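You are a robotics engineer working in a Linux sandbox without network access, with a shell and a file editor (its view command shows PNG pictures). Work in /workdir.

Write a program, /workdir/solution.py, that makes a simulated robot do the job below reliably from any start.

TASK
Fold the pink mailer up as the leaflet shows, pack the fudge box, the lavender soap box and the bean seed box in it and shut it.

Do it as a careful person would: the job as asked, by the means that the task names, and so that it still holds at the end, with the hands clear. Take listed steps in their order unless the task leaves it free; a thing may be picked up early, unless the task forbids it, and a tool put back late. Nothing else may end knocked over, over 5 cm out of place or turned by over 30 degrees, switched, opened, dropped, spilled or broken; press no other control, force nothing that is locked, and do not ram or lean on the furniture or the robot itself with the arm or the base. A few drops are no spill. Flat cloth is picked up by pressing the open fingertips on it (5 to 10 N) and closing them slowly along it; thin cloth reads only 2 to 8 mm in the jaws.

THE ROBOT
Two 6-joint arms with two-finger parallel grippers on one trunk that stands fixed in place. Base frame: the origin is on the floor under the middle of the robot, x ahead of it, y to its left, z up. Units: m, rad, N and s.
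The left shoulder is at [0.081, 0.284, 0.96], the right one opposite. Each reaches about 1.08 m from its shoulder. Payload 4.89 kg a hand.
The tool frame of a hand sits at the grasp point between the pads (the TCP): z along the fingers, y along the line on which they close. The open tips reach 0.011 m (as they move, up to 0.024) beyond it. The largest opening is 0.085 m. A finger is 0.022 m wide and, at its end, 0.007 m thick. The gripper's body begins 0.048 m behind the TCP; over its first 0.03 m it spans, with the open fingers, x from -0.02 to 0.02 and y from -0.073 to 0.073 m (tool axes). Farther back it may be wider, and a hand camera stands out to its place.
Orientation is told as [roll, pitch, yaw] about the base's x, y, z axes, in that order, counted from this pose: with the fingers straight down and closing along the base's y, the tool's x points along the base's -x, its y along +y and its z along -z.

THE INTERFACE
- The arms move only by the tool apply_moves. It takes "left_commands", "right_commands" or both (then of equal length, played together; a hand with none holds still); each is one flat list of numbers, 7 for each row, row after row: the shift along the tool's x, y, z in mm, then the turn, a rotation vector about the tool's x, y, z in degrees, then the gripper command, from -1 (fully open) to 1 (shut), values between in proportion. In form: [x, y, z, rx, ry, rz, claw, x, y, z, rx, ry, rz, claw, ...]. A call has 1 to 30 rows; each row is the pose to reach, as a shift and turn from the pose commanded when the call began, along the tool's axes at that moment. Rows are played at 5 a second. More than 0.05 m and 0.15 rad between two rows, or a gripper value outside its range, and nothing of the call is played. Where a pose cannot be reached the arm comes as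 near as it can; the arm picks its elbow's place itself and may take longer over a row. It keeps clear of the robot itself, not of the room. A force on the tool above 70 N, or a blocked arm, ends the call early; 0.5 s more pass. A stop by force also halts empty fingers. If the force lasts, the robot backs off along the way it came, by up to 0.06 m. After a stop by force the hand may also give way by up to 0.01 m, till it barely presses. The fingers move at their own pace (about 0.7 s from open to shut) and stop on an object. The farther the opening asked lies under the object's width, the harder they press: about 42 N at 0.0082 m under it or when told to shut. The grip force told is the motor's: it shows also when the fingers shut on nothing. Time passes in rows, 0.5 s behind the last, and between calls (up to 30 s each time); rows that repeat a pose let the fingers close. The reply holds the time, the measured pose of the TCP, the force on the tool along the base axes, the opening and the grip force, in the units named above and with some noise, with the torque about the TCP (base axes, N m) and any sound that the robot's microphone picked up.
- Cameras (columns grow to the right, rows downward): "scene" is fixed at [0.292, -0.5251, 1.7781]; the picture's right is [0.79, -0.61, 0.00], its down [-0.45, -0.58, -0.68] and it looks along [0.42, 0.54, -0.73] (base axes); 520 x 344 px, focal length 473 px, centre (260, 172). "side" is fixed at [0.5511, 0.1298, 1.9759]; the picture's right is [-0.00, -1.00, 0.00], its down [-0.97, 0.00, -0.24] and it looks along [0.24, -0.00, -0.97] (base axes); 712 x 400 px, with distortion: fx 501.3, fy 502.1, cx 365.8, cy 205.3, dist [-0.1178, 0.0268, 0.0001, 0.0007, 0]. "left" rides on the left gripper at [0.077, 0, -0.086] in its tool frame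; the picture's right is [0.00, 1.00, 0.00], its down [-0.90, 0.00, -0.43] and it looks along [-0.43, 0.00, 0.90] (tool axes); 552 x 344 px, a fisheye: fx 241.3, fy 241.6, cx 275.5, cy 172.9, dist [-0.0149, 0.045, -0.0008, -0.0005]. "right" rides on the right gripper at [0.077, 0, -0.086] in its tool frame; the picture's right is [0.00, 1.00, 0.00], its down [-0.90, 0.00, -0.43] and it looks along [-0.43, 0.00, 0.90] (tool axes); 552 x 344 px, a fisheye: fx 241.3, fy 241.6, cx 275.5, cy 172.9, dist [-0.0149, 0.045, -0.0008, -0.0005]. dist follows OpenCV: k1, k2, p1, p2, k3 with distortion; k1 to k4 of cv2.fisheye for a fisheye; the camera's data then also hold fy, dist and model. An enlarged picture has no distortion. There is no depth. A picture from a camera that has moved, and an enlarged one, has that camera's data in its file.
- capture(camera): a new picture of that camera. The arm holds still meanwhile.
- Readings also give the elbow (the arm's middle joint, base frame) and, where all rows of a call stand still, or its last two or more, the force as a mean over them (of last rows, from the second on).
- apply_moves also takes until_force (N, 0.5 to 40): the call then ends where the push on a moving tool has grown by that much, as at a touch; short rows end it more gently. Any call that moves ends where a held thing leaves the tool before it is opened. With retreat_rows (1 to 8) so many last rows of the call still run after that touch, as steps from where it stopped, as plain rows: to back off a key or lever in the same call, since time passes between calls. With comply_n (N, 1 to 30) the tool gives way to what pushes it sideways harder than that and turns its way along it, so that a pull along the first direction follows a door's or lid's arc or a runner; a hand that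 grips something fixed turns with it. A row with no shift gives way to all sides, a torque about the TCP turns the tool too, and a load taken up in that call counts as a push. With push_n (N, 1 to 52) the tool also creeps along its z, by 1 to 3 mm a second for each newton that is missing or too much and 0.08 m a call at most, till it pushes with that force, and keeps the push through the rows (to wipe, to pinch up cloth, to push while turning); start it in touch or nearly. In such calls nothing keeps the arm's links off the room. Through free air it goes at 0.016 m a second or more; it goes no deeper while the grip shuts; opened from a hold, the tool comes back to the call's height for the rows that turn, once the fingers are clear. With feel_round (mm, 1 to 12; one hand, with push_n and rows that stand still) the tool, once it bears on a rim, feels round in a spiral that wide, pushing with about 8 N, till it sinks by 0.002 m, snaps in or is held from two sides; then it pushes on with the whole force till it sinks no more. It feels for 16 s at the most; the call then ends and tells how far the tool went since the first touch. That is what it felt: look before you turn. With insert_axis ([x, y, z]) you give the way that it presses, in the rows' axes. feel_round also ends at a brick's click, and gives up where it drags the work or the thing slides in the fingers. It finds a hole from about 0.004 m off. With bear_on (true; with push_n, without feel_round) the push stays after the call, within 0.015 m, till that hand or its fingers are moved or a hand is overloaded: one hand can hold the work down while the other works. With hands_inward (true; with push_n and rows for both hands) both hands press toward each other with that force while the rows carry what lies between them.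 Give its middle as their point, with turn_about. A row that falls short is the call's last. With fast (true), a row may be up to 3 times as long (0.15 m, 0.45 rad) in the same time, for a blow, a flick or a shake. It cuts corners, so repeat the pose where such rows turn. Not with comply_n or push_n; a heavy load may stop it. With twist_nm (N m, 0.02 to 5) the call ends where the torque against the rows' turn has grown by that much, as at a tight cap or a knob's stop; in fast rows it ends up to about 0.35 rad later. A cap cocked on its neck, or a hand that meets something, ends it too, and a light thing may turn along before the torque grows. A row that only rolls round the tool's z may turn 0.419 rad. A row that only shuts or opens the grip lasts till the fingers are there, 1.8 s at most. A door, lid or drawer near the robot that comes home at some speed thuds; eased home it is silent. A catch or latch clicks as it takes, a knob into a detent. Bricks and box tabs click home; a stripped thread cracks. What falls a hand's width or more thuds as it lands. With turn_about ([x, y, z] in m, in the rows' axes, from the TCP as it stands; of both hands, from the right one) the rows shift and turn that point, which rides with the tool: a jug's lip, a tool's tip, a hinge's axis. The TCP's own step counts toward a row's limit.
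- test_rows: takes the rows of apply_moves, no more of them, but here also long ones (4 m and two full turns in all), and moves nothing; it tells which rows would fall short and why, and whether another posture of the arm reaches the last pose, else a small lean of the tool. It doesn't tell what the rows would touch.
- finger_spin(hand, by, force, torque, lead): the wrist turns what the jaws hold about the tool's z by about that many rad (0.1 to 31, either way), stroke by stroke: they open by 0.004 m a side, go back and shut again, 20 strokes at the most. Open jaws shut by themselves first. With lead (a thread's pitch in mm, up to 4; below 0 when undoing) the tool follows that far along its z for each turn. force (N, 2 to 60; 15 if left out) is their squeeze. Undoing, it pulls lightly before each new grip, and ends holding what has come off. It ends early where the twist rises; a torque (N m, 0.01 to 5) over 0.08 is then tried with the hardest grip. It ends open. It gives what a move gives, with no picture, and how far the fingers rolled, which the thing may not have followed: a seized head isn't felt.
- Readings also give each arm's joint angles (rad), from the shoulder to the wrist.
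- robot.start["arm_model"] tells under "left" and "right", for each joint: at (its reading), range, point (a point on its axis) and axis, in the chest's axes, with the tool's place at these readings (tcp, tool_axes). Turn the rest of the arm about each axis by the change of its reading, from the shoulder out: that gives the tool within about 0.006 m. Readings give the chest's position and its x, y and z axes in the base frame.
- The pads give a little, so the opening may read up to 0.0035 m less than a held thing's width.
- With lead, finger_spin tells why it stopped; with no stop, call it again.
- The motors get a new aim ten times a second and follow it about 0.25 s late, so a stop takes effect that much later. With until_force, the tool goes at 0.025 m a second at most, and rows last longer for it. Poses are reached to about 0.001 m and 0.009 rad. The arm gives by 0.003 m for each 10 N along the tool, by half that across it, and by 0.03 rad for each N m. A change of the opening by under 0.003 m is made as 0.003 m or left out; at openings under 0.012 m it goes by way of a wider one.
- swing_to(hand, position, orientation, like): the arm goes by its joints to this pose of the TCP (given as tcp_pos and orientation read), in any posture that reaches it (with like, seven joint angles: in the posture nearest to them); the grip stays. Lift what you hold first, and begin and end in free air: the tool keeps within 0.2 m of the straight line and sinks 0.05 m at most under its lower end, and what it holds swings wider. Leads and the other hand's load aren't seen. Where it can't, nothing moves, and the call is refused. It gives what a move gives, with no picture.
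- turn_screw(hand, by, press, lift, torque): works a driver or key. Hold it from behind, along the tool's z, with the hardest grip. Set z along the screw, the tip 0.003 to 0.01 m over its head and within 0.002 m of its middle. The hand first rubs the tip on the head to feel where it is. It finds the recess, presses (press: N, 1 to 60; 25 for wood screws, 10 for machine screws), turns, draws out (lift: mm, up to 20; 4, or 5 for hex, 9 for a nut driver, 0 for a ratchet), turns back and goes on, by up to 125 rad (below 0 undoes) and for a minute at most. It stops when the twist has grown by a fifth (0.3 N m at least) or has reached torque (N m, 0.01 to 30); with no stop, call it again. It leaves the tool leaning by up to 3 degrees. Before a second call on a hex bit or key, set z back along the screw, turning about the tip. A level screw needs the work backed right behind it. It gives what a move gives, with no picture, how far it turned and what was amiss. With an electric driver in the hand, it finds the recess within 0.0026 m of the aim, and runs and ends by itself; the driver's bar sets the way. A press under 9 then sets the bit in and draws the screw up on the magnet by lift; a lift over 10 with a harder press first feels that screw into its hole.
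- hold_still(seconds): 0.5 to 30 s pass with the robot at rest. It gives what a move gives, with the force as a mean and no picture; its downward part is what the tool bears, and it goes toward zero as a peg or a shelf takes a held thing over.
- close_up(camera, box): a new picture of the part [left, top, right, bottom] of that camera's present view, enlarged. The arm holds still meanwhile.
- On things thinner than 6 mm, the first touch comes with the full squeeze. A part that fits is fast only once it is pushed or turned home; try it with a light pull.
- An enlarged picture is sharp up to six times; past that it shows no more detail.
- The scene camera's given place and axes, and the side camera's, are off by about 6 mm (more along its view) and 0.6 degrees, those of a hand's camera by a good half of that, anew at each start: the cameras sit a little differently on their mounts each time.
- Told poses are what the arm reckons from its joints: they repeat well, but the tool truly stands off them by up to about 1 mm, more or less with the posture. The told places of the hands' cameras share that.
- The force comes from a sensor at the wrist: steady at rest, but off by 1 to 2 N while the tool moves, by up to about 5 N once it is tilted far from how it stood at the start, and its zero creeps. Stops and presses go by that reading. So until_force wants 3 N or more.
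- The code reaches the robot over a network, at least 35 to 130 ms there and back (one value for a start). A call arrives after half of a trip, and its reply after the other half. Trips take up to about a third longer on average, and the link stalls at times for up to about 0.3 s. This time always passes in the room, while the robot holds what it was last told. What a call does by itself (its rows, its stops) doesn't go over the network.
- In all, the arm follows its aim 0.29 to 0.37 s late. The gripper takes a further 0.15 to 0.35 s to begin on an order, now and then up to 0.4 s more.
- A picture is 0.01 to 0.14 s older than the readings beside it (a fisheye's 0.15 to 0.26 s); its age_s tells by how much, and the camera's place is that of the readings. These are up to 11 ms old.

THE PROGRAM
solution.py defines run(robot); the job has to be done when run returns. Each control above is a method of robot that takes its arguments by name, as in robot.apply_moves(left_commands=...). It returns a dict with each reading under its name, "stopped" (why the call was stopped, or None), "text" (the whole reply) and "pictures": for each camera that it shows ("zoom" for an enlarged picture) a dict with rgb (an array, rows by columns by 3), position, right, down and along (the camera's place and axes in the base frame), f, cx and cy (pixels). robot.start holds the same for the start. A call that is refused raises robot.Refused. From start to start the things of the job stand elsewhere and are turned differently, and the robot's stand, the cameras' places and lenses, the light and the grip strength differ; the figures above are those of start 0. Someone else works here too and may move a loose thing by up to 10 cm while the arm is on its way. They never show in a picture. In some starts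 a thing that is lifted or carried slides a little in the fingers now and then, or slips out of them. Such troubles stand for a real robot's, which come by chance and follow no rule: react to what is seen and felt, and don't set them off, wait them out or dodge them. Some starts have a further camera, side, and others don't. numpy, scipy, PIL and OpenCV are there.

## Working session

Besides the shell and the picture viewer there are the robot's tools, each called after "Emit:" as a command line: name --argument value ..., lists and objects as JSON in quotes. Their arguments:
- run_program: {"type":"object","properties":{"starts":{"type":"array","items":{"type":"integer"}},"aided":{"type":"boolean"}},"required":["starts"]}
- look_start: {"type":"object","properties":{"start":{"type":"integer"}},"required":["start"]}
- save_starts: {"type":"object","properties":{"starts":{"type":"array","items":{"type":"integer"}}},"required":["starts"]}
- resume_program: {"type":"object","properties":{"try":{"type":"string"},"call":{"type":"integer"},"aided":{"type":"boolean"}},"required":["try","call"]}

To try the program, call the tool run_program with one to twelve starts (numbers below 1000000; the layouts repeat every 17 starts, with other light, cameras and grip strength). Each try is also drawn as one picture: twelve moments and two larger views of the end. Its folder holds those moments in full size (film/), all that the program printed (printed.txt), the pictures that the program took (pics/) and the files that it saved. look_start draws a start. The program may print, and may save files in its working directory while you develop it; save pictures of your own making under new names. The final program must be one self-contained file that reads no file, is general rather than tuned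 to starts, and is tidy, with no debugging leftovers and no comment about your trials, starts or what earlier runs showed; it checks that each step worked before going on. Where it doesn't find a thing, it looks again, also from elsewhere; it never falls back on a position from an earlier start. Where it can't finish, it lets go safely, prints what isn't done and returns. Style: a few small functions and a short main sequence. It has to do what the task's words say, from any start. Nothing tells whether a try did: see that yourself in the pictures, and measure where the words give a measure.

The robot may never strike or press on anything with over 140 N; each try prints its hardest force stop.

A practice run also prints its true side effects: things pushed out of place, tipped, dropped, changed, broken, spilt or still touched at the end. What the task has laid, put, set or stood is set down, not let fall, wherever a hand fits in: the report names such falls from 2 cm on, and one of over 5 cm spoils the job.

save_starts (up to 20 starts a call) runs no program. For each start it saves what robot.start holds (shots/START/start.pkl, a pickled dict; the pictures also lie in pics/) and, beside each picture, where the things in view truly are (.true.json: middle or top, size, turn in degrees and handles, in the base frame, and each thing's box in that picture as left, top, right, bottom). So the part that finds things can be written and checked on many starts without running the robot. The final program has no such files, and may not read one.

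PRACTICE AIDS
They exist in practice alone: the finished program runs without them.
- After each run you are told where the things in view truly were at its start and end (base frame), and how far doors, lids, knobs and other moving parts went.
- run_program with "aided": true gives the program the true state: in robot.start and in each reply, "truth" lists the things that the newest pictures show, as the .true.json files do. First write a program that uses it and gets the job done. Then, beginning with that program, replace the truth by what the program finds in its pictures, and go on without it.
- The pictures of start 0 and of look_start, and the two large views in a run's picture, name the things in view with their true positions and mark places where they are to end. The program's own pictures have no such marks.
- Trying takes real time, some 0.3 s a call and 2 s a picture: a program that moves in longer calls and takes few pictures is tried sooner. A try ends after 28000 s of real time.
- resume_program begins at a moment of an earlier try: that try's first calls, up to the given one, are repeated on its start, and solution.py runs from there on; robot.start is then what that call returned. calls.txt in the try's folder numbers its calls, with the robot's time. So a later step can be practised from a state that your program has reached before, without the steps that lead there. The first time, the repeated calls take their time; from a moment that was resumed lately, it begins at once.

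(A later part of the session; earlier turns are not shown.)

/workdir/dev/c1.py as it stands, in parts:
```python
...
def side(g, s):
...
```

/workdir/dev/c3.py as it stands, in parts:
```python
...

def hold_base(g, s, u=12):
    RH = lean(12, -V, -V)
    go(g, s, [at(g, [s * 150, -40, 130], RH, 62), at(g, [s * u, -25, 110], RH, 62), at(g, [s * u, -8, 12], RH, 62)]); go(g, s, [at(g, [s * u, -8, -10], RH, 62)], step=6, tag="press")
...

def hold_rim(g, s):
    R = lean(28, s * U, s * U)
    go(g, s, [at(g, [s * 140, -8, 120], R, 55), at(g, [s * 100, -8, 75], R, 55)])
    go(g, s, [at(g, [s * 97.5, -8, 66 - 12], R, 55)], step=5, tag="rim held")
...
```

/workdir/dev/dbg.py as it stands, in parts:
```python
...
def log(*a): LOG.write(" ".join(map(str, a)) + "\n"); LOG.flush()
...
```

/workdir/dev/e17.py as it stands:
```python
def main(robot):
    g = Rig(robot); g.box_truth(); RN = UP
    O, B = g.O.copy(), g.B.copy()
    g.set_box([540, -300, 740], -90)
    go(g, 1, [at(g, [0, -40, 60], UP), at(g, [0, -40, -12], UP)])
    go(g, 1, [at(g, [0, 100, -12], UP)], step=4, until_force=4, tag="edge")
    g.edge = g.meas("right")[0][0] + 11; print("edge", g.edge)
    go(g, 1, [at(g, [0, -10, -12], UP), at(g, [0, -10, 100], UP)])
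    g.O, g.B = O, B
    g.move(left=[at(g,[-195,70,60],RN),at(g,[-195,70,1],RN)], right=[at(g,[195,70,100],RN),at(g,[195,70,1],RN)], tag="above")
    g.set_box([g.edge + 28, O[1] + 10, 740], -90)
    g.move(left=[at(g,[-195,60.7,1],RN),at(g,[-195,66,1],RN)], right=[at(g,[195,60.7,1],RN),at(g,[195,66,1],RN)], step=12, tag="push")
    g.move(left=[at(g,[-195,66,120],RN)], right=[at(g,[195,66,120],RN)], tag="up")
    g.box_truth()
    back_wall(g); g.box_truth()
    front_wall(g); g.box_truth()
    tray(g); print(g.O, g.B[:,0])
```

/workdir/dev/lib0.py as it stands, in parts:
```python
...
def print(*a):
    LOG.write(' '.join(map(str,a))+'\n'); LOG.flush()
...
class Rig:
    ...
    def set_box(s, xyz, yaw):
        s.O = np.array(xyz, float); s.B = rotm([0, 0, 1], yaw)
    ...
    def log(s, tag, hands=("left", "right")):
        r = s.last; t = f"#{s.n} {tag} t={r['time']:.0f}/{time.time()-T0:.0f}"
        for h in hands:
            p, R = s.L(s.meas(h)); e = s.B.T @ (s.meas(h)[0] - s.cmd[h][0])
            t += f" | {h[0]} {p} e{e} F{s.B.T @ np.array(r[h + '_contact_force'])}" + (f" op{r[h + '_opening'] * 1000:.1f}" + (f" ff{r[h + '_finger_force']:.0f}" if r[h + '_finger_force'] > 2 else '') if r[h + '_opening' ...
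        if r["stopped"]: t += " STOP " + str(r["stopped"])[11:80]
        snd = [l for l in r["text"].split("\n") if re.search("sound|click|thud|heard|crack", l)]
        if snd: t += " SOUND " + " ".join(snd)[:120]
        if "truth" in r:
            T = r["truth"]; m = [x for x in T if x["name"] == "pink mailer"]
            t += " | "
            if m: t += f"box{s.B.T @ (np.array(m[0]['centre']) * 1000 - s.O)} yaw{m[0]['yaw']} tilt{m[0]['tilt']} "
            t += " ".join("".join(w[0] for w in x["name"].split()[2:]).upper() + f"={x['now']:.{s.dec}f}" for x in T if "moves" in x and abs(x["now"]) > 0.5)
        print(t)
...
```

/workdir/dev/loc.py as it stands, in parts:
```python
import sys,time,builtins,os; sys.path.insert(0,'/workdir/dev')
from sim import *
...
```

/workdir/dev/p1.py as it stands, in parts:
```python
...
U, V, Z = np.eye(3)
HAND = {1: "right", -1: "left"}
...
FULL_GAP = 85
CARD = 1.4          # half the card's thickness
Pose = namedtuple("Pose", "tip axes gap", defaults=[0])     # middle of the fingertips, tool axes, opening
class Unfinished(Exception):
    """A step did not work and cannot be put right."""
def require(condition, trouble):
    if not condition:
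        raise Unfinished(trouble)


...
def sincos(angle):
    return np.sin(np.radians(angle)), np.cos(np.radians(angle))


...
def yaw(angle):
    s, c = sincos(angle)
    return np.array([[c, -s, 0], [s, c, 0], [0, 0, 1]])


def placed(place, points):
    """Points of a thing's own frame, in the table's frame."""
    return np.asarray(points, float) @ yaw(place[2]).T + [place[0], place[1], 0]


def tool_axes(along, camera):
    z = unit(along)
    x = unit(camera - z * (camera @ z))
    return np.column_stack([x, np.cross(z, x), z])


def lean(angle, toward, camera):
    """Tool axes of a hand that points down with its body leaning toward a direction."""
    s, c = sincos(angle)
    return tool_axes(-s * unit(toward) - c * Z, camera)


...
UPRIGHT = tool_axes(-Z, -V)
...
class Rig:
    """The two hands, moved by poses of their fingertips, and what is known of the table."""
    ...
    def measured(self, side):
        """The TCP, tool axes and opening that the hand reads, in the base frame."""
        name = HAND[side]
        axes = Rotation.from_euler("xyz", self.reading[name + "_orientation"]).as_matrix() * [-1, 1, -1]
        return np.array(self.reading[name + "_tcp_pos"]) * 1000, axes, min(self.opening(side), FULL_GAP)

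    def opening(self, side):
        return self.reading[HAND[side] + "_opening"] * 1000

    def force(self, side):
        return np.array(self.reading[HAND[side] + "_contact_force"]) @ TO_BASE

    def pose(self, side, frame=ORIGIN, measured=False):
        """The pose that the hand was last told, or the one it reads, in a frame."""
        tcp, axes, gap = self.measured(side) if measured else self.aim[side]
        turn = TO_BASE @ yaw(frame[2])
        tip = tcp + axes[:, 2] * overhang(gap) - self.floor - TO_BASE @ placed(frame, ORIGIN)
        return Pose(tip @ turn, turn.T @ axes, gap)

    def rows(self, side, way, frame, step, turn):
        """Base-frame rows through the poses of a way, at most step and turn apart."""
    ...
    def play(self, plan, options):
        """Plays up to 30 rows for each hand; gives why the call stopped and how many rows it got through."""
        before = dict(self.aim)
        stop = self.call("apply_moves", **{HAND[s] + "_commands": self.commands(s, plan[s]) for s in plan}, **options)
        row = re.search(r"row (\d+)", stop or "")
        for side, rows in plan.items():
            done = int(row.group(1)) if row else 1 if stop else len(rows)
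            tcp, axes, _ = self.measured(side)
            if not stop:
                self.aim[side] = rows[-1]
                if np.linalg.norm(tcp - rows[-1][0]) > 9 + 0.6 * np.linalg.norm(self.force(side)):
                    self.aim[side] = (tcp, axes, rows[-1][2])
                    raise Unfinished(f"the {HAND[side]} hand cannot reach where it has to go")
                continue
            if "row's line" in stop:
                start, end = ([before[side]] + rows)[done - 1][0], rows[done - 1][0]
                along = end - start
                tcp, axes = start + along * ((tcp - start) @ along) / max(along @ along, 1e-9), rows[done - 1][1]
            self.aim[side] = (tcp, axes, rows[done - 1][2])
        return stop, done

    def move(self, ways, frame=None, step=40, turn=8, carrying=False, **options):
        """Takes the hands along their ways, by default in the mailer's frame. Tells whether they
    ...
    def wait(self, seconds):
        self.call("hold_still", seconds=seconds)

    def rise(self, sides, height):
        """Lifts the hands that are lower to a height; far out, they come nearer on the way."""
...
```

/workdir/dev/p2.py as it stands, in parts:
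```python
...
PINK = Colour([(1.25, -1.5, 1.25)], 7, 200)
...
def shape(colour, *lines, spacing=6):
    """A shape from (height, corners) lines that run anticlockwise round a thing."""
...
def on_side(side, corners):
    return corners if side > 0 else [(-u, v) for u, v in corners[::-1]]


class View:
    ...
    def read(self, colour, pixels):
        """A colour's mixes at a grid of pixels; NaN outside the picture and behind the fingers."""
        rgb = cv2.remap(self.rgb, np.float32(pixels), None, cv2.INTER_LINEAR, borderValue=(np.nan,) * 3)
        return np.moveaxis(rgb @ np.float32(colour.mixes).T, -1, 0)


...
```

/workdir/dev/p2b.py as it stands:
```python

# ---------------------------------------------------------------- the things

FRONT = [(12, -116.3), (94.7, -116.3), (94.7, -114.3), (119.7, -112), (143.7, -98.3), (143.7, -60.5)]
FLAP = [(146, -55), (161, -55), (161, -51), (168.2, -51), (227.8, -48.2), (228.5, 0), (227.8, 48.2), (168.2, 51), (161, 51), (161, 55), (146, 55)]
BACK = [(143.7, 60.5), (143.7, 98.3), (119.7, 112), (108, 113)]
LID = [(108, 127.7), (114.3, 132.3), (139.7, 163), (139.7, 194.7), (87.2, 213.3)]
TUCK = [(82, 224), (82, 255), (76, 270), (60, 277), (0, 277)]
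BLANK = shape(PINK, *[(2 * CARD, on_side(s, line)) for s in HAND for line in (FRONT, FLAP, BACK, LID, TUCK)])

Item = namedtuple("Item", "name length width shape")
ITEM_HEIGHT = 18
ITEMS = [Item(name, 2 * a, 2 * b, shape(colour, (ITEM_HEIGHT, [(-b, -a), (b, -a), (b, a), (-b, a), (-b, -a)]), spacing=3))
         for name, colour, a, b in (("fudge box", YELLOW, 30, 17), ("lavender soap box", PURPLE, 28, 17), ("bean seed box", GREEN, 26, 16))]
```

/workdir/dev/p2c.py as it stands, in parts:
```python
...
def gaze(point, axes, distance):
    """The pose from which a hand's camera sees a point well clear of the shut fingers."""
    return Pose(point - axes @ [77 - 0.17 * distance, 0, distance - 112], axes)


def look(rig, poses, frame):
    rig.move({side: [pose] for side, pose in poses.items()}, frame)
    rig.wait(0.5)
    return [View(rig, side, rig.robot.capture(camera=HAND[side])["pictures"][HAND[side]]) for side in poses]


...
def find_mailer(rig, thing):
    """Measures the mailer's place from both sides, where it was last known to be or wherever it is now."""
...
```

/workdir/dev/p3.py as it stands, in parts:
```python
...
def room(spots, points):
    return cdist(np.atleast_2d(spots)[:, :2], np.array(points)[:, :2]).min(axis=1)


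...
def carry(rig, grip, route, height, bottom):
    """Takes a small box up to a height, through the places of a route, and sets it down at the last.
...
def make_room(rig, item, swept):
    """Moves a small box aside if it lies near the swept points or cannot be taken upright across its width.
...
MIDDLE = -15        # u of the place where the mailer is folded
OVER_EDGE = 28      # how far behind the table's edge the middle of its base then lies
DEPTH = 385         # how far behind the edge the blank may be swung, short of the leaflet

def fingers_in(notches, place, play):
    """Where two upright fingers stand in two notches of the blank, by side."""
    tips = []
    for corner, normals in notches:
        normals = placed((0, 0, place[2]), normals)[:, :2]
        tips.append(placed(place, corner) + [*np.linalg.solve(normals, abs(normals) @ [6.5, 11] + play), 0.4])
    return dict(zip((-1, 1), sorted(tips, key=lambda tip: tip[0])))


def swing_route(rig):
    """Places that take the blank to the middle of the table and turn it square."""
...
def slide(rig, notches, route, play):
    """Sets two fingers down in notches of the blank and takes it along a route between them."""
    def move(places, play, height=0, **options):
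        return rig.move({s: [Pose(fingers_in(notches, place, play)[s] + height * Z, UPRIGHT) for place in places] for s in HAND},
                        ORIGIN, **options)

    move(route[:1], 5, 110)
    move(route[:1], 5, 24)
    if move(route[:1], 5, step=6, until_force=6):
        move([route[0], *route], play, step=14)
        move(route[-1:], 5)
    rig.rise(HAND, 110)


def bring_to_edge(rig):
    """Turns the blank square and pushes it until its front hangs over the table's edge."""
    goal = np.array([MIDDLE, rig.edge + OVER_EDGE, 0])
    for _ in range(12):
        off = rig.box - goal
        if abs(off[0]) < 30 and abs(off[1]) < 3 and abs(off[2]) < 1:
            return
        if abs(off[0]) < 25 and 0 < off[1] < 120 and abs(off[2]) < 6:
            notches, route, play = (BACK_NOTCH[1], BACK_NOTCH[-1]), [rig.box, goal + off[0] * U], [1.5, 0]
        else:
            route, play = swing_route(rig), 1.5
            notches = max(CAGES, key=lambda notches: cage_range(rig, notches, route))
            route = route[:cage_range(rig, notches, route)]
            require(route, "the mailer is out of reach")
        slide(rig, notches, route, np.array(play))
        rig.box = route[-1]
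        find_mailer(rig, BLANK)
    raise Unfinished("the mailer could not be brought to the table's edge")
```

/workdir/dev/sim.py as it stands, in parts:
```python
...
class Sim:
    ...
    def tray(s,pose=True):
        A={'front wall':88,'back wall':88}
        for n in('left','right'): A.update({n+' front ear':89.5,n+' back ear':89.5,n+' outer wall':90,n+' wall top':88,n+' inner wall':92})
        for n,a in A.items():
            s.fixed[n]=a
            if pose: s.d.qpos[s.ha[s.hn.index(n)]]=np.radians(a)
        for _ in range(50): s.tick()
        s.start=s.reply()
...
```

```bash
cd /workdir; dev/lg 026 'hold|bw|fw|ear|side|roll|low|close|pinch|pull|ease|let go' 150 | sed -E 's/ \| box.*//' | cut -c1-110 | head -64; dev/lg 027 . 150 | sed -E 's/ \| box[^A-Z]*/ /' | cut -c1-150 | tail -42
```

```text
== runs/026_start10
#11 hold t=28/37 | l [0.1 5.5 6. ] e[0.1 0.7 13.5] F[-5.6 1.6 30.9]
#12 bw95 t=32/44 | r [61.6 49.6 197.2] F[-0.3 1.4 -0.3]
#13 bw135 t=36/51 | r [62.1 -73.6 150.5] F[-0.2 0.7 0.9]
#14 hold t=39/56 | l [0.3 5.4 6. ] e[0.3 0.6 13.5] F[-4.8 1.5 30.8] | r [62.1 -73.7 150.5] F[0. 0.6 1.4]
#15 bw back t=46/66 | r [15.4 98.4 41.4] F[-1.2 1.7 0.3]
#16 bw130 t=49/72 | r [15. 24.4 46.4] F[-1.9 3.5 1.9]
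#17 bw150 t=51/74 | r [15.2 14.8 36. ] e[0.2 2.6 6.7] F[-2.9 5.9 16.5]
#18 hold t=63/93 | l [0.6 5.2 6.1] e[0.6 0.3 13.4] F[-3.9 -1.4 31.4] | r [15.4 13.7 34.8] e[0.3 1.6 5.5] F[-0.
#19 bw off t=67/100 | r [200. 130.7 130.2] F[-2. 1.6 0.5]
#25 fw130 t=86/126 | r [25.2 -25.1 48. ] F[-0.4 -3.7 2.7]
#26 fw150 t=88/129 | r [25.4 -13.3 36.5] e[0.4 -2.6 3.6] F[0.7 -10.9 9.4]
#27 hold t=101/148 | l [0.7 31.8 -7.9] e[0.8 1. 15.7] F[-3.6 -4. 31.8] ff2 | r [25.4 -12. 35.5] e[0.4 -1.3 2.6
#28 fw back t=104/154 | r [150.1 -129.9 90. ] F[0.1 -1.2 -0.2]
#33 ear -1 1 t=119/176 | l [-66.5 26.7 17. ] F[-3.4 -2.2 0.5]
#34 hold t=123/181 | l [-66.5 26.9 16.9] F[-3. -2.3 0.1] | r [27.7 7.9 -3.4] e[-0.4 1.2 13.9] F[1.5 -5.5 29.7]
#35 ear back t=126/187 | l [-190.1 -0.3 89.6] F[-1.6 -1.1 0.5]
#37 ear -1 -1 t=132/197 | l [-66.5 -27. 16.9] F[-3. -0.1 0.6]
#38 hold t=136/203 | l [-66.5 -27. 16.9] F[-3.2 0. 0.9] | r [27.3 8.3 -3.4] e[-0.8 1.6 13.9] F[1.5 -5.4 28.3] 
#39 ear back t=139/208 | l [-190.3 0.2 90.1] F[-1.5 -1.1 0.6]
#44 ear 1 1 t=155/232 | r [66.8 26.5 17.5] F[0.8 -2.2 0.3]
#45 hold t=159/237 | l [-27.3 8.2 -3.1] e[0.8 1.4 14.2] F[-2.1 -4.5 31.3] op72.5 ff14 | r [66.8 26.5 17.6] F[0
#46 ear back t=162/242 | r [190.3 0.1 90. ] F[-1.2 -0.5 -0.6]
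#48 ear 1 -1 t=169/253 | r [67. -26.4 17.1] F[0.3 0.3 0.7]
#49 hold t=172/260 | l [-27.3 8.5 -3.2] e[0.8 1.7 14.1] F[-2.3 -3.9 31.1] op72.5 ff14 | r [67. -26.4 17.1] F[0
#50 ear back t=175/265 | r [190. 0. 90.3] F[-1.5 -0.7 0.1]
#52 nudge bw t=180/274 | r [60.6 36.1 204.9] F[0. 0.8 -0.1]
#54 nudge fw t=186/286 | r [80.4 -63. 48.8] F[2.4 -9.4 2.4]
#62 under side t=204/315 | r [124.1 -43.1 105. ] F[1.9 -2.5 -1.4]
#63 let go t=207/321 | r [240.6 -89.8 60.3] F[0.6 -2.6 -1.5]
#64 side ready t=211/327 | r [206.3 0. 37.4] F[-0.5 -0.3 -0.3]
#65 side up t=214/335 | r [113.9 -0.4 114.1] F[0.7 -0.2 -0.2]
#66 roll40 t=216/339 | r [75.6 -0. 105.9] F[2.3 0.1 -0.3]
#67 roll85 t=218/342 | r [85.4 -0.3 70.5] F[-0.8 -0.1 1.6] op60.7
#68 roll130 t=221/348 | r [78.6 -0.2 38.8] F[1.5 0.6 3.6] op42.5
#69 low t=223/353 | r [84.7 -0.4 8.8] F[-1.1 -1.4 0.8] op31.1
#70 close t=225/357 | r [95. -0.3 10.9] F[-2.4 -0.1 -2.8] op9.2 ff2
#71 pinch t=227/360 | r [95.2 -0.6 11. ] F[-0.8 1.3 -2.6] op9.2 ff12
#72 pull 8 t=228/364 | r [95. -0.6 10.2] e[0.2 -0.6 5.7] F[1.3 -3.2 13.1] op9.2 ff11
#73 pull 13 t=230/366 | r [95.3 -0.1 7.9] e[0.4 -0.2 8.4] F[2.5 -4.3 17.7] op9.2 ff13  click, click
#74 pull 18 t=231/369 | r [95. 0.8 3.4] e[0.2 0.7 8.9] F[2.5 -3.9 19.4] op9.2 ff12
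#75 ease t=232/373 | r [95.1 0.9 3.4] F[-0.5 0.5 4.4] op9.2 ff11
#79 under side t=243/404 | l [-123.4 -45.5 104.9] F[-2.7 -1.2 -3.2]
#80 let go t=246/410 | l [-239.2 -90.9 60.6] F[-2. 0.1 -2.4]
#81 side ready t=249/417 | l [-205.9 -1. 38.4] F[-1.8 -1.3 1. ]
#82 side up t=252/425 | l [-113. -0.8 114.3] F[-0.7 -0.2 0. ]
#83 roll40 t=254/430 | l [-74.8 -0.5 106.4] F[-2.3 -0.5 0.8]
#84 roll85 t=256/435 | l [-84.6 -0.9 71. ] F[-0.1 -0.1 2.4] op60.3
#86 roll130 t=260/444 | l [-77.9 -0.2 40.3] e[-0.3 -0.2 2.5] F[-2.8 -1.4 5.3] op41.1 ff2
#87 low t=264/452 | l [-84.4 -0.1 9. ] F[0.8 0.1 1.1] op30.7
#88 close t=266/457 | l [-94.5 -0.2 12. ] F[2.9 -0.3 -0.9] op11.1 ff5
#89 pinch t=267/461 | l [-94.6 0.2 12.1] F[0.3 0.1 -0.7] op9.2 ff13
#90 pull 8 t=269/465 | l [-94.4 0.2 11. ] e[0.4 0.1 6.5] F[-1.2 -3.7 13.5] op9.2 ff12
#91 pull 13 t=270/468 | l [-94.3 0.7 8.6] e[0.5 0.5 9.1] F[0.1 -3.8 19.2] op9.2 ff13  click, click
#92 pull 18 t=271/471 | l [-94.2 1.4 3.9] e[0.5 1.1 9.4] F[-0.2 -3.1 20.6] op9.2 ff13
#93 ease t=272/473 | l [-94.3 1.2 3.8] e[0.4 1. 2.3] F[0.1 1.4 3.5] op9.2 ff13
== runs/026_start14
#11 hold t=29/43 | l [-0.1 4.9 5.6] e[-0.1 0.1 13.1] F[-1.7 -1.8 24.6]
#12 bw95 t=33/51 | r [62.2 49.5 197.1] F[-2.6 2.5 0.5]
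#13 bw135 t=37/58 | r [62.6 -73.4 149.7] F[-1.4 1.7 1.8]
#14 hold t=41/62 | l [-0.1 5.2 5.6] e[-0. 0.4 13.1] F[-0.9 -1.2 24.4] | r [62.6 -73.4 149.7] F[-1.3 1.8 1.9]
#15 bw back t=47/71 | r [15.3 98.6 40.6] F[0.4 1.8 0.4]
#16 bw130 t=50/76 | r [15.4 24.1 45.9] F[-0.8 3.3 1.3]
#17 bw150 t=51/79 | r [15.4 14.8 36.1] e[0.5 2.6 6.8] F[-0.3 4.9 17.4]
== runs/027_start10
#1 lift t=273/544 | l [-95.8 0.1 7.2] F[0.9 0.3 1.1] op9.2 ff12 | r [94.7 -0.5 8.1] F[-1.2 -1.2 -2.2] op9.2 ff12 ROW=90 LOW
#2 in t=276/550 | l [-95.5 86.4 7.4] F[-2.3 -1.3 0.9] op9.2 ff12 | r [94.7 84.6 8.7] F[2.2 -0.2 -1.4] op9.2 ff12 ROW=90 LO
#3 down t=277/552 | l [-95.3 86.5 3.9] F[-1.4 -0.6 2.1] op9.2 ff13 | r [94.8 84.9 5.3] F[0.8 -0.3 -1.1] op9.2 ff11 ROW=90 
#5 free t=280/557 | l [-94.7 86.9 113.3] F[-0.1 -0.8 0. ] op21.5 | r [94.2 83.9 114.6] F[-0.5 -0.5 -0.9] op21.5 LWT=81 RWT
#9 press t=286/566 | r [11. -7.2 -0.9] e[-1.1 -0.4 14.3] F[0.9 -6.3 27.7] op63.6 ff11 FW=89 BW=89 RIW=99 ROW=90 RWT=80 LIW=98
#10 wing ready t=292/576 | l [-106.9 92.3 101.2] F[-2.7 -1.2 0.6] FW=89 BW=89 RIW=99 ROW=90 RWT=80 LIW=98 LWT=81
#11 wing100 t=295/581 | l [-86.3 54.5 98.9] F[-4.8 -1.7 2. ] op60.7 LLW=99 FW=89 BW=91 LWT=81 RIW=99 ROW=90 RWT=80 LIW=98
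#12 wing155 t=296/585 | l [-60.9 52.5 100.7] F[-4.3 -1.5 0.4] op24.8 LLW=153 FW=89 BW=90 LWT=81 L=-2 RIW=99 ROW=90 RWT=80
#13 wing pinch t=298/588 | l [-63.1 54.9 101.3] F[-0.8 -2.1 0.5] op8.5 LLW=170 FW=89 BW=89 LWT=81 RIW=99 L=-1 ROW=90 RWT=80
#14 hold t=303/596 | l [-63.2 55. 101.3] F[-1.3 -1.4 0.3] op8.5 | r [11. -6.7 -0.8] e[-1.1 -0. 14.4] F[0.9 -5.3 26.9] op63.6 ff10 
#15 wing off t=306/601 | l [-196.6 41.5 159. ] F[-2.1 -1.3 0.3] op59.9 FW=90 BW=89 RIW=99 ROW=90 RWT=80 LIW=98 LOW=90
#19 press t=318/613 | l [-11.3 -7.5 -1.1] e[0.9 -0.4 14.2] F[-2.9 -9.3 30. ] op64.8 ff13 FW=90 BW=89 LIW=98 LOW=90 LWT=81 RIW
#20 wing ready t=323/623 | r [106.7 93.6 102.1] F[-0.9 -0.9 0.1] FW=90 BW=89 LIW=98 LOW=90 LWT=81 RIW=99
#21 wing100 t=326/629 | r [86.4 55.1 99.6] F[2. -0.7 1.7] op59.9 RLW=97 FW=90 BW=91 RWT=80 LIW=98 LOW=90 LWT=81 RIW=99
#22 wing155 t=328/633 | r [60.6 53.1 102. ] F[0.8 -1.1 0.1] op25.2 RLW=154 FW=90 BW=90 RWT=80 L=-2 LIW=98 LOW=90 LWT=81
#23 wing pinch t=329/637 | r [62.5 56.3 102.8] F[-2.6 -1.2 1.8] op7.0 ff3 RLW=172 FW=90 BW=89 RWT=80 L=-1 LIW=98 LOW=90 LWT=8
#24 hold t=334/646 | l [-11.5 -6.8 -0.7] e[0.6 0.2 14.6] F[-1.2 -6.6 28.9] op64.0 ff12 | r [62.6 56.3 102.8] F[-2. -1. 1.8] op7.0 ff2 
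#25 wing off t=337/653 | r [196.3 41.2 159.2] F[-0.6 -1. -0.4] op60.3 FW=90 BW=89 LIW=98 LOW=90 LWT=82 RIW=99 ROW=90 RWT=80
#30 rim held t=347/665 | l [-96. -7.2 62.4] e[-0.6 0.8 11.6] F[-3.5 -3.8 25.4] op55.9 ff7 LWT=82 LOW=90 LIW=98 LLW=99 FW=90 L
#31 tuck ready t=351/672 | r [24.4 60.3 194.6] F[-0.2 -0.9 -0.2] op30.3 LWT=82 TF=1 LOW=90 LIW=98 LLW=99 L=-1 RLW=101 FW=90 B
#32 tuck held t=353/675 | r [25.8 59.9 195.1] F[-0.3 -1.3 -0.3] op3.3 ff29 LWT=82 TF=2 LOW=90 LIW=98 LLW=99 L=-2 RLW=101 FW=9
#33 tuck top t=358/690 | r [25.4 116.9 146.7] e[0.5 0.4 4. ] F[2.3 -3. 4.1] op3.0 ff29 LWT=82 TF=108 LOW=90 LIW=98 L=-46 RLW=
#34 hold t=363/703 | l [-96.5 -7. 61.5] e[-1.1 0.9 10.8] F[-4.1 -3. 23.8] op55.9 ff6 | r [25.5 117. 146.3] e[0.6 0.5 3.6] F[2.2 -2.5 3.6] op3.0 ff29 |
#35 tuck back t=366/711 | r [25.5 85.3 180.6] F[2.5 -0.9 -0.1] op3.0 ff30 LWT=82 TF=61 LOW=90 LIW=98 LLW=99 L=-25 RLW=101 FW=
#36 tuck off t=367/714 | r [25.7 48.6 231.2] F[0.7 -2.2 -1.1] op40.0 LWT=82 LOW=90 LIW=98 LLW=99 TF=61 FW=90 BW=89 L=-25 RLW=
[693. 31. 740.] [0. -1. 0.]
#38 behind lid t=372/728 | r [15.3 148.6 79.4] F[2.1 -0.7 1.7] LWT=82 LOW=90 LIW=98 L=-33 LLW=99 TF=96 RLW=101 BW=89
#39 lid70 t=377/740 | r [15. -15.9 99.4] F[0.2 1.5 1.5] LWT=82 LLW=99 LOW=90 L=68 LIW=98 TF=62 RLW=101 RWT=80 FW=90
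#40 hold t=380/746 | l [-95.3 -7. 60.4] e[0.2 1.8 9.6] F[-1.5 -0.5 21.4] op55.9 ff6 | r [15. -16. 99.3] F[-0.9 0.6 2. ] LW
#41 lid back t=381/751 | r [15.4 60.3 199.9] F[-0.3 -0.5 -0.8] LWT=82 LLW=99 LOW=90 LIW=98 L=38 TF=62 FW=90 BW=91 RLW=101
#42 astride t=385/761 | r [15.3 -12.8 123.2] F[-1.2 1.1 -0.5] op71.0 LWT=82 LLW=99 TF=62 L=38 LOW=90 LIW=98 RLW=101 RWT=80
#43 lid52 t=388/768 | r [14.7 -10.8 100.3] e[-0.2 -0.8 2.1] F[0.1 -4.6 2.4] op45.1 ff2 LWT=82 LLW=99 TF=109 L=55 LOW=90 LI
#44 lid66 t=390/774 | r [15.2 -17.3 83. ] F[1.2 -5.6 2. ] op45.1 LWT=82 TF=109 LLW=99 L=68 LOW=90 LIW=98 FW=90 RLW=101 RWT
#45 lid88 t=393/781 | r [14.8 -43.6 60.5] F[-0.5 -0.6 2.1] op79.9 LWT=82 TF=93 LLW=99 LOW=90 LIW=98 L=86 FW=89 RLW=101 RWT
#46 lid92 t=394/784 | r [14.8 -43.7 56.1] F[0.3 -1.1 2. ] op79.9 LWT=82 TF=89 FW=89 LLW=99 LOW=90 LIW=98 L=90 RLW=101 RWT=
#47 lid free t=396/787 | r [15.9 -43.5 154.6] F[-0.2 -0.2 -0.9] op79.9 LWT=82 LLW=99 LOW=90 LIW=98 L=90 TF=89 FW=89 BW=91 
#48 hold t=402/798 | l [-96.1 -6.9 59.9] e[-0.6 1.9 9.1] F[-2. 0. 19.3] op55.9 ff5 | r [15.8 -43.5 154.7] F[-0.3 0. -1.1] op79.9 
#50 rim free t=404/802 | l [-168.2 -7.9 126.8] F[-1.2 -1.1 0.1] op54.0 LWT=82 L=90 LOW=90 TF=89 LIW=98 LLW=99 FW=89 RWT=80
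#51 hold t=425/818 | l [-168.1 -7.9 126.8] F[-1.4 -0.9 0. ] op54.0 | r [15.7 -43.2 154.5] F[-0.2 -0.2 -1. ] op79.9 LWT=82 
```

```bash
cd /workdir/dev; cat > p4.py <<'E'


# ---------------------------------------------------------------- folding the tray

FINGERS = np.array([(x * a, y * b, -z) for z in np.arange(0, 70, 1.5) for a in HAND for b in HAND for x, y in
                    ([(11, 6.5), (8, np.interp(z, [0, 5.7], [6.5, 13.5]))] if z < 39 else
                     [(19.5, 13.5), (13.5, np.interp(z, [39, 47, 88], [13.5, 29, 63]))])])     # the shut fingers, from their tip
STOOPED = lean(12, -V, -V)


def swing(start, toward, angle):
    """The direction of a panel that has turned by an angle, and the direction in which it goes on turning."""
    s, c = sincos(angle)
    return c * start + s * toward, c * toward - s * start


def against(axes, point, along, push, margin, length):
    """The pose in which a length of the shut fingers lies against a panel at a point, a margin short of its end."""
    fingers = FINGERS[FINGERS[:, 2] > -length] @ axes.T
    return Pose(point - push * (CARD + (fingers[fingers @ along < margin] @ push).max()), axes)


def squared(axes):
    """The same direction of the fingers, rolled so that the pads' width lies across U."""
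    x = np.cross(U, axes[:, 2])
    return tool_axes(axes[:, 2], x * np.sign(x @ axes[:, 0]))


def stand_by(rig, *sides):
    """Lifts the hands off the mailer and takes them aside."""
    rig.rise(sides, 115)
    rig.move({s: [Pose([s * 230, -30, 170], UPRIGHT)] for s in sides})


def hold_down(rig, side, u, v, gap, axes=STOOPED):
    rig.go(side, [Pose([u, v - 15, 110], axes, gap), Pose([u, v, 12], axes, gap)])
    rig.go(side, [Pose([u, v, -10], axes, gap)], step=6)


def fold(rig, side, panel, stroke, dwell, back, step=8):
    """Bends a panel, holds it till the crease takes and lets it spring back. Its push on the fingers shows that it went along."""
    rig.go(side, stroke, step=step)
    rig.wait(dwell)
    pushed = rig.force(side)
    rig.go(side, back, step=20)
    rig.wait(0.5)
    require(np.linalg.norm(pushed - rig.force(side)) > 0.7, f"the {panel} did not fold")


def raise_back_wall(rig):
    """Tips the blank over the table's edge to get a finger under the lid, then folds the back wall far over."""
    low, flat = lean(60, -V, -Z), lean(50, U, Z)
    behind = squared(lean(45, 1.2 * V + U, Z)) @ yaw(135)

    def hold(v, z):
        return Pose([0, v, z] - 11 * low[:, 0], low, FULL_GAP)

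    def on_lid(angle):
        along, push = swing(V, Z, angle)
        return Pose([62, 54, CARD] + 195 * along - push * (CARD + 11 * along[2] + max(25 * push[2], -8 * push[2])), flat)

    def on_wall(angle):
        along, push = swing(V, Z, angle)
        return against(behind, [15, 54, CARD] + np.interp(angle, [100, 152], [58, 50]) * along, along, push, 0, 20)

    rig.move({-1: [hold(-100, 120), hold(-100, 12)], 1: [Pose([150, 250, z], flat) for z in (120, 12)]})
    rig.go(-1, [hold(-100, -12)], step=5)
    rig.go(1, [Pose([62, 250, 12], flat)], step=25)
    rig.go(-1, [hold(-100, 10), hold(-60, 25), hold(-12, 25)], step=12)
    rig.go(-1, [hold(-12, -11)], step=6)
    fold(rig, 1, "back wall", map(on_lid, range(15, 136, 10)), 3, map(on_lid, [*range(125, 70, -10), 60]), step=18)
    rig.go(1, [Pose([150, 190, 150], flat), Pose([150, 170, 80], behind), Pose([40, 140, 50], behind), on_wall(55)])
    fold(rig, 1, "back wall", map(on_wall, (70, 85, 100, 115, 130, 135, 140, 146, 152)), 12, map(on_wall, (135, 120, 105, 90, 70)))
    rig.move({-1: [hold(-12, 15), hold(-60, 120)], 1: [Pose([200, 130, 130], behind)]})
    stand_by(rig, *HAND)


def raise_front_wall(rig):
    axes = squared(lean(50, U - V, -Z))

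    def on_wall(angle):
        along, push = swing(-V, Z, angle)
        return against(axes, [25, -54, CARD] + 53 * along, along, push, 9.3, 60)

    rig.go(1, [Pose(tip, axes) for tip in ([90, -135, 60], [40, -130, 10], [30, -128, -22])])
    hold_down(rig, -1, 0, 28, FULL_GAP)
    fold(rig, 1, "front wall", map(on_wall, (-8, 10, 30, 50, 70, 90, 110, 130, 135, 140, 146, 152)), 12,
         [*map(on_wall, (130, 110, 90, 70)), Pose([150, -130, 90], axes)])
    stand_by(rig, *HAND)


def fold_ears(rig, side):
    """Folds in the ears of the back wall and the front wall on one side."""
    def on_ear(end, angle, radius):
        up, inward = swing(end * V, Z, 85)
        along, push = swing(side * U, inward, angle)
        axes = lean(52, side * U - V * np.interp(angle, [60, 150], [0, 0.5]) * (end > 0), -V)
        s, c = np.abs(sincos(angle))
        return Pose([94.8 * side, 54 * end, CARD] + 13 * up + radius * along - push * (CARD + 11 * c + 5 * s), axes)

    hold_down(rig, -side, -28 * side, 5, 70)
    outside = lean(52, side * U, -V)
    for end in (1, -1):
        rig.go(side, [Pose([190 * side, 100 * end, 90], outside), on_ear(end, -30, 42)])
        fold(rig, side, f"{HAND[side]} ear", [on_ear(end, a, max(38, 41 - a / 23)) for a in (*range(0, 141, 20), 155)], 3,
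             [on_ear(end, a, r) for a, r in ((135, 39), (115, 40), (95, 41), (65, 42))], step=10)
        rig.go(side, [Pose([190 * side, 0, 90], outside)])
    stand_by(rig, *HAND)


def straighten_walls(rig):
    """Pushes the back and front walls upright again after the ears have been folded."""
    def go(*tips, step=40):
        rig.go(1, [Pose(tip, lean(35, U, -V)) for tip in tips], step=step)

    hold_down(rig, -1, -28, 5, 70)
    go([190, 60, 150], [190, 130, 205], [60, 130, 205], [60, 90, 205])
    go([60, 36, 205], step=15)
    go([60, 90, 205], [190, 100, 205], [190, -90, 100], [80, -90, 48])
    go([80, -61, 48], step=8)
    go([80, -80, 48], [150, -95, 80], step=20)
    stand_by(rig, *HAND)


def raise_side(rig, side):
    """Lifts a side flap where it hangs over the table's edge, then stands it up from outside."""
    hinge, front = np.array([98.3 * side, 0, CARD]), lean(50, -V, -Z)
    clear = rig.edge - placed(rig.box, [203 * side, 0, 0])[1] - 9

    def under(angle):
        along, push = swing(side * U, Z, angle)
        return against(front, hinge + clear * V + 105 * along, -V, push, 51 + clear, 70)

    def beside(angle, tilt):
        along, push = swing(side * U, Z, angle)
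        return against(lean(tilt, side * U, -V), hinge + 112 * along, along, push, 17.5, 39)

    rig.go(side, [*[Pose([203 * side, v, z], front) for v, z in ((-100, 90), (-75, -5), (-65, -30))], under(-4)])
    fold(rig, side, f"{HAND[side]} side wall", map(under, (0, 10, 25, 40, 55, 70, 85)), 0.5,
         [*map(under, (65, 45, 25)), Pose([240 * side, -90, 60], front)], step=12)
    rig.go(side, [Pose([260 * side, 0, 50], lean(50, side * U, -V)), beside(28, 50)])
    rig.go(side, [beside(*pair) for pair in ((45, 47), (55, 42), (65, 33), (78, 18), (90, 0))], step=15)


def roll_side(rig, side):
    """Rolls the inner wall over the ears, pinches both walls and pulls down till the tabs click. Keeps hold."""
    def rolling(angle, gap):
        along, push = swing(Z, -side * U, angle)
        point = [98.3 * side, 0, 64.3] + 7 * swing(Z, -side * U, angle / 2)[0] + 45 * along - CARD * push
        finger = np.interp(angle, [25, 35, 90, 100], [13.5, 6.5, 6.5, 0])
        return Pose(point + side * (gap / 2 + finger) * U - np.interp(angle, [25, 35], [6, 0]) * Z, UPRIGHT, gap)

    def astride(z, gap):
        return Pose([side * min(100.3 - gap / 2, 94.8), 0, z], UPRIGHT, gap)

    rig.go(side, [rolling(*pair) for pair in ((10, 0), (25, 0), (40, 0), (55, 25), (70, 50), (85, 60))], step=8)
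    rig.go(side, [rolling(*pair) for pair in ((100, 56), (115, 49), (130, 42))], step=5)
    rig.heard = ""
    rig.go(side, [astride(*pair) for pair in ((28, 38), (18, 35), (9, 31))], step=4)
    rig.go(side, [astride(*pair) for pair in ((9, 26), (9, 22), (10, 18), (11, 14), (12, 10), (12, 6), (12, 6), (12, 6))])
    for z in (4, -1, -6, -10):
        if rig.heard.count("click") < 2:
            rig.go(side, [astride(z, 6)], step=2.5)
    rig.go(side, [astride(rig.pose(side, rig.box, measured=True).tip[2] - 2, 6)], step=4)
    require(rig.heard.count("click") >= 2, f"the {HAND[side]} tabs did not lock")


def set_back(rig):
    """Takes the tray by its side walls from the edge onto the table."""
    held = {s: rig.pose(s, rig.box) for s in HAND}
    shifts = (6 * Z, 6 * Z + SET_BACK * V, 2 * Z + SET_BACK * V)
    rig.move({s: [held[s]._replace(tip=held[s].tip + shift) for shift in shifts] for s in HAND}, step=12)
    rig.move({s: [rig.pose(s, rig.box)._replace(gap=21)] * 3 for s in HAND})
    rig.box = np.r_[placed(rig.box, SET_BACK * V)[:2], rig.box[2]]
    stand_by(rig, *HAND)


def fold_tray(rig):
    raise_back_wall(rig)
    raise_front_wall(rig)
    find_mailer(rig, FLAPS)
    fold_ears(rig, -1)
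    fold_ears(rig, 1)
    straighten_walls(rig)
    find_mailer(rig, FLAPS)
    hold_down(rig, -1, -100, -8, 70, UPRIGHT)
    raise_side(rig, 1)
    roll_side(rig, 1)
    stand_by(rig, -1)
    raise_side(rig, -1)
    roll_side(rig, -1)
    set_back(rig)
E
cat > p5.py <<'E'


# ---------------------------------------------------------------- the lid

LID_HINGE = np.array([0, 56.3, 64.4])
LID_LENGTH = 104.5


def on_lid(angle, u, radius=LID_LENGTH):
    """A point of the lid when it is swung forward from upright by an angle."""
    return LID_HINGE + u * U + radius * swing(Z, -V, angle)[0]


def fold_wing(rig, side):
    """Rolls a wing of the upright lid forward with one finger and pinches it flat against the lid."""
    axes = lean(55, side * U, -Z)
    finger = FINGERS[FINGERS[:, 2] > -25] @ axes.T
    finger = np.vstack([finger[finger[:, 1] < 0], np.outer([11, -11], axes[:, 0])])

    def rolling(angle, gap):
        along, push = swing(side * U, -V, angle)
        return Pose([86.8 * side, 57.8 + gap / 2, 102] + 32 * along - push * (CARD + (finger @ push).max()), axes, gap)

    hold_down(rig, -side, -12 * side, -8, 62)
    rig.go(side, [Pose([210 * side, 0, 150], axes), Pose([210 * side, 100, 130], axes), rolling(-25, 0)])
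    rig.go(side, [rolling(*pair) for pair in ((0, 0), (25, 10), (50, 30), (75, 50), (100, 60))], step=10)
    pinch = [Pose([62 * side, 55.8, 102], axes, gap) for gap in [14] + [8] * 28]
    fold(rig, side, f"{HAND[side]} wing", [rolling(120, 55), rolling(140, 40), rolling(155, 25), *pinch, rolling(155, 25)], 0.5,
         [rolling(135, 45), rolling(110, 60), rolling(80, 60), Pose([200 * side, 41, 162], axes, 60)], step=6)
    rig.go(-side, [Pose([-12 * side, -8, 12], STOOPED, 62), Pose([-12 * side, -25, 115], STOOPED, 62)])
    stand_by(rig, *HAND)


def hold_rim(rig):
    """Holds the tray down by its left wall, clear of the lid."""
    axes = lean(28, -U, -U)
    rig.go(-1, [Pose([-140, -8, 120], axes, 55), Pose([-100, -8, 75], axes, 55)])
    rig.go(-1, [Pose([-97.5, -8, 54], axes, 55)], step=5)


def free_rim(rig):
    rig.go(-1, [Pose(tip, lean(28, -U, -U), 55) for tip in ([-101, -8, 75], [-170, -8, 130])], step=20)
    stand_by(rig, *HAND)


def fold_tuck(rig):
    """Pinches the tuck from above and turns it forward while the lid leans back."""
    def holding_tuck(angle, tilt, gap=0, radius=26):
        axes = lean(tilt, -V, U)
        return Pose(on_lid(angle, 25) - radius * axes[:, 2], axes, gap)

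    hold_rim(rig)
    rig.go(1, [Pose([200, 0, 280], UPRIGHT, 60), holding_tuck(-2, 0, 60, 110), holding_tuck(-2, 0, 60, 30), holding_tuck(-2, 0, 30)])
    rig.go(1, [holding_tuck(-2, 0)] * 5)
    rig.go(1, [holding_tuck(-2 - 50 * k, 58 * k) for k in np.linspace(0.1, 1, 10)], step=10, turn=5)
    rig.wait(5)
    require(rig.opening(1) > 1.2, "the tuck did not fold")
    rig.go(1, [holding_tuck(-52 + 27 * k, 58 - 22 * k) for k in np.linspace(0.2, 1, 5)], step=10, turn=5)
    rig.go(1, [holding_tuck(-25, 36, 40)] * 3 + [holding_tuck(-25, 36, 40, 90)])
    free_rim(rig)


def fold_lid_flaps(rig):
    find_mailer(rig, TRAY)
    fold_wing(rig, -1)
    fold_wing(rig, 1)
    fold_tuck(rig)


def bring_lid_forward(rig):
    """Pushes the lid over from behind, so that it stays leaning over the tray."""
    axes = lean(52, U, -V)

    def behind(angle):
        return against(axes, on_lid(angle, 50, 80), *swing(Z, -V, angle), 24.5, 45)

    rig.go(1, [Pose([230, 60, 200], axes), Pose([190, 170, 140], axes), behind(-50)])
    fold(rig, 1, "lid", map(behind, range(-35, 71, 15)), 2, [*map(behind, (55, 40, 25)), Pose([60, 60, 200], axes)], step=14)


def close_lid(rig):
    """With one finger on the lid and one on the tuck, bends the tuck under, steers it in and pushes the lid down."""
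    def lid_point(angle):
        return on_lid(angle, 15, LID_LENGTH - 45) - CARD * swing(Z, -V, angle)[1]

    def astride(angle, bend, away=0):
        along, push = swing(Z, -V, angle + bend)
        ends = np.array([lid_point(angle), on_lid(angle, 15) + 36 * along - CARD * push])
        axes = tool_axes(np.cross(ends[0] - ends[1], U), U)
        return Pose(ends.mean(axis=0) - away * axes[:, 2], axes, np.linalg.norm(ends[0] - ends[1]))

    def pushing(angle, tilt, gap):
        return Pose(lid_point(angle) - gap / 2 * swing(V, Z, tilt)[0], lean(tilt, -V, U), gap)

    rig.go(1, [astride(36, 62, 45), astride(36, 62)], step=20)
    rig.go(1, [astride(*pair) for pair in ((42, 75), (47, 98), (50, 119))], step=5, turn=5)
    rig.go(1, [astride(angle, 119) for angle in (55, 60, 64)], step=4)
    rig.go(1, [pushing(*triple) for triple in ((67, 27, 68), (74, 14, 80), (82, 3, 80), (88, -3, 80))], step=4, turn=5)
    rig.go(1, [pushing(92, -3, 80)], step=2)
    rig.rise([1], 150)


def shut(rig):
    find_mailer(rig, TRAY)
    hold_rim(rig)
    bring_lid_forward(rig)
    close_lid(rig)
    free_rim(rig)


# ---------------------------------------------------------------- packing

def look_inside(rig, side):
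    return look(rig, {side: gaze(np.array([0, -10, 0]), lean(4, -V, -V), 340)}, rig.box)


def pack(rig, item, u):
    """Sets a small box down in the tray, lengthwise from front to back."""
    for _ in range(4):
        grip = make_room(rig, item, placed(rig.box, TRAY.points))
        stand_by(rig, -grip.side)
        route = [(*placed(rig.box, point)[:2], rig.box[2]) for point in ([230 * grip.side, -20, 0], [u, -20, 0], [u, -3, 0])]
        if carry(rig, grip, route, 76, 2 * CARD):
            rig.items[item.name] = np.array(route[-1])
            look_inside(rig, grip.side)
            stand_by(rig, grip.side)
            return
    raise Unfinished(f"the {item.name} could not be packed")


def spread(rig, side):
    """Opens the fingers between two packed boxes to make room for the third."""
    rig.go(side, [Pose([0, -20, 115], UPRIGHT), Pose([0, -3, 30], UPRIGHT)])
    rig.go(side, [Pose([0, -3, 7], UPRIGHT)], step=5, until_force=6)
    rig.go(side, [Pose([0, -3, 7], UPRIGHT, gap) for gap in (*range(0, 49, 4), 48, 48, 48, 40, 40)])
    stand_by(rig, side)


def pack_all(rig):
    find_mailer(rig, TRAY)
    stand_by(rig, *HAND)
    pack(rig, ITEMS[0], -35)
    pack(rig, ITEMS[1], 35)
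    spread(rig, 1)
    pack(rig, ITEMS[2], 0)


def clear_table(rig):
    """Moves the small boxes out of the way of the blank and the hands."""
    places = swing_route(rig) + [(MIDDLE, rig.edge + OVER_EDGE + v, 0) for v in (0, SET_BACK)]
    swept = np.vstack([placed(place, BLANK.points[::3]) for place in places])
    for item in ITEMS:
        if room(rig.items[item.name], swept) < 105:
            make_room(rig, item, swept)


STEPS = [("finding the things", find_everything), ("feeling the table", feel_table), ("making room", clear_table),
         ("bringing the mailer to the edge", bring_to_edge), ("folding the tray", fold_tray),
         ("folding the lid's flaps", fold_lid_flaps), ("packing", pack_all), ("shutting the lid", shut)]


def run(robot):
    rig = Rig(robot)
    for number, (_, step) in enumerate(STEPS):
        try:
            step(rig)
        except (Unfinished, robot.Refused) as trouble:
            print(f"Stopped: {trouble}. Not done: {', '.join(name for name, _ in STEPS[number:])}.")
            return
E
python3 - <<'E'
s=open('p2b.py').read()
s=s.replace('''

Item = namedtuple''','''
FLAPS = shape(PINK, *[(2 * CARD, on_side(s, FLAP)) for s in HAND], spacing=3)
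TRAY = shape(PINK, (66, [(-99.7, 50), (-99.7, -53)]), (64, [(-94, -55.4), (94, -55.4)]), (66, [(99.7, -53), (99.7, 50)]), spacing=3)

Item = namedtuple''')
open('p2b.py','w').write(s)
s=open('p3.py').read()
s=s.replace("+ play), 0.4])","+ play), -1.2])").replace("route, play = swing_route(rig), 1.5","route, play = swing_route(rig), 2.5").replace("[1.5, 0]","[2, 0]").replace("play, step=14)","play, step=10)").replace("if move(route[:1], 5, step=6, until_force=6):","if move(route[:1], 5, 4, step=6, until_force=6):\n        move(route[:1], 5, step=3)")
s=s.replace("DEPTH = 385 ","SET_BACK = 85       # how much further back it is packed\nDEPTH = 385 ")
open('p3.py','w').write(s)
s=open('p5.py').read()
print(s.count('on_lid'))
E
sed -i 's/def on_lid(angle):/def under_lid(angle):/; s/map(on_lid, range(15/map(under_lid, range(15/; s/map(on_lid, \[\*range(125/map(under_lid, [*range(125/' p4.py
cat > all <<'E'
#!/bin/bash
cd /workdir/dev; ./mk p1.py p2.py p2b.py p2c.py p3.py p4.py p5.py "$@"
E
chmod +x all
cat > /tmp/cmp.py <<'E'
# compare the ported strokes with the old ones, row by row, on an ideal robot
import sys,os; sys.path.insert(0,'/workdir/dev'); os.chdir('/tmp')
import numpy as np, pickle
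from scipy.spatial.transform import Rotation as Rot
DOWN=np.diag([-1.,1,-1])
class Ideal:
    class Refused(Exception): pass
    def __init__(s):
        s.p={'left':np.array([.57,.23,.89]),'right':np.array([.57,-.23,.89])}; s.R={h:DOWN.copy() for h in s.p}; s.g={h:1 for h in s.p}; s.rows=[]; s.k=0; s.start=s.reply()
    def reply(s):
        r={'stopped':None,'text':'heard: click, click','time':0,'pictures':{}}; s.k+=1
        for h in s.p:
            r[h+'_tcp_pos']=s.p[h]; r[h+'_orientation']=Rot.from_matrix(s.R[h]@DOWN).as_euler('xyz'); r[h+'_contact_force']=np.array([0,0,s.k*1.]); r[h+'_opening']=max(0.003,(1-s.g[h])/2*.085); r[h+'_finger_force']=0
        return r
    def apply_moves(s,**k):
        for h in s.p:
            if h+'_commands' in k:
                for r in np.reshape(k[h+'_commands'],(-1,7)):
                    p,R=s.p[h]+s.R[h]@r[:3]/1000,s.R[h]@Rot.from_rotvec(np.radians(r[3:6])).as_matrix(); s.rows.append((h,p*1000,R,r[6]))
                s.p[h],s.R[h],s.g[h]=p,R,r[6]
        return s.reply()
    def hold_still(s,seconds): return s.reply()
N={}; [exec(open(f'/workdir/dev/{f}.py').read(),N) for f in('p1','p2','p2b','p2c','p3','p4','p5')]
O={}; [exec(open(f'/workdir/dev/{f}.py').read(),O) for f in('lib0','c1','c2','c3')]; O['Rig'].log=lambda *a,**k:None
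def cmp(name,old,new):
    a=Ideal(); g=O['Rig'](a); g.set_box([598,0,740],-90); g.edge=570; old(g)
    b=Ideal(); r=N['Rig'](b); r.box=np.array([0,598,0.]); r.edge=570; new(r)
    for h in a.p:
        f=lambda rows:np.array([np.r_[p,R.ravel()*40,gr*20] for hh,p,R,gr in rows if hh==h]).reshape(-1,13)
        A,B=f(a.rows),f(b.rows)
        if len(A)<1 or len(B)<2: continue
        B=np.concatenate([np.linspace(x,y,20) for x,y in zip(B,B[1:])]); d=N['cdist'](A,B).min(1)
        print(name,h,''.join('.' if x<1.2 else str(min(9,int(x))) for x in d))
cmp('bw',O['back_wall'],N['raise_back_wall']); cmp('fw',O['front_wall'],N['raise_front_wall'])
cmp('ears',lambda g:O['ears'](g,-1),lambda r:N['fold_ears'](r,-1)); cmp('nudge',lambda g:O['nudge'](g,1),N['straighten_walls'])
for s in(1,-1): cmp('side',lambda g:(O['side'](g,s),O['lock'](g,s)),lambda r:(N['raise_side'](r,s),N['roll_side'](r,s)))
cmp('wing',lambda g:(O['hold_base'](g,1),O['wing'](g,-1)),lambda r:N['fold_wing'](r,-1))
cmp('tuck',lambda g:(O['hold_rim'](g,-1),O['tuck'](g,1)),N['fold_tuck']); cmp('shut',lambda g:O['shut'](g,1),N['close_lid'])
E
python3 /tmp/cmp.py
```

```text
5
bw left .........................................
bw right ...........................................................................................................
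fw left 99999999999942.....
fw right 99999995.....................................................
ears left ...........................................................................
ears right 48999.......
nudge right ..........................................
side right ......................................................................................................245899998
side left ......................................................................................................245899998
wing left ..................................................
wing right 999997........
tuck left ...................
tuck right 99999999999......................................
shut right ..............................................
```

```bash
cd /workdir/dev; cat >> dbg.py <<'E'
def print(*a):
    log("PRINT", *a); __builtins__["print"](*a) if isinstance(__builtins__, dict) else __builtins__.print(*a)
E
./all dbg.py
```

```text
(no output)
```

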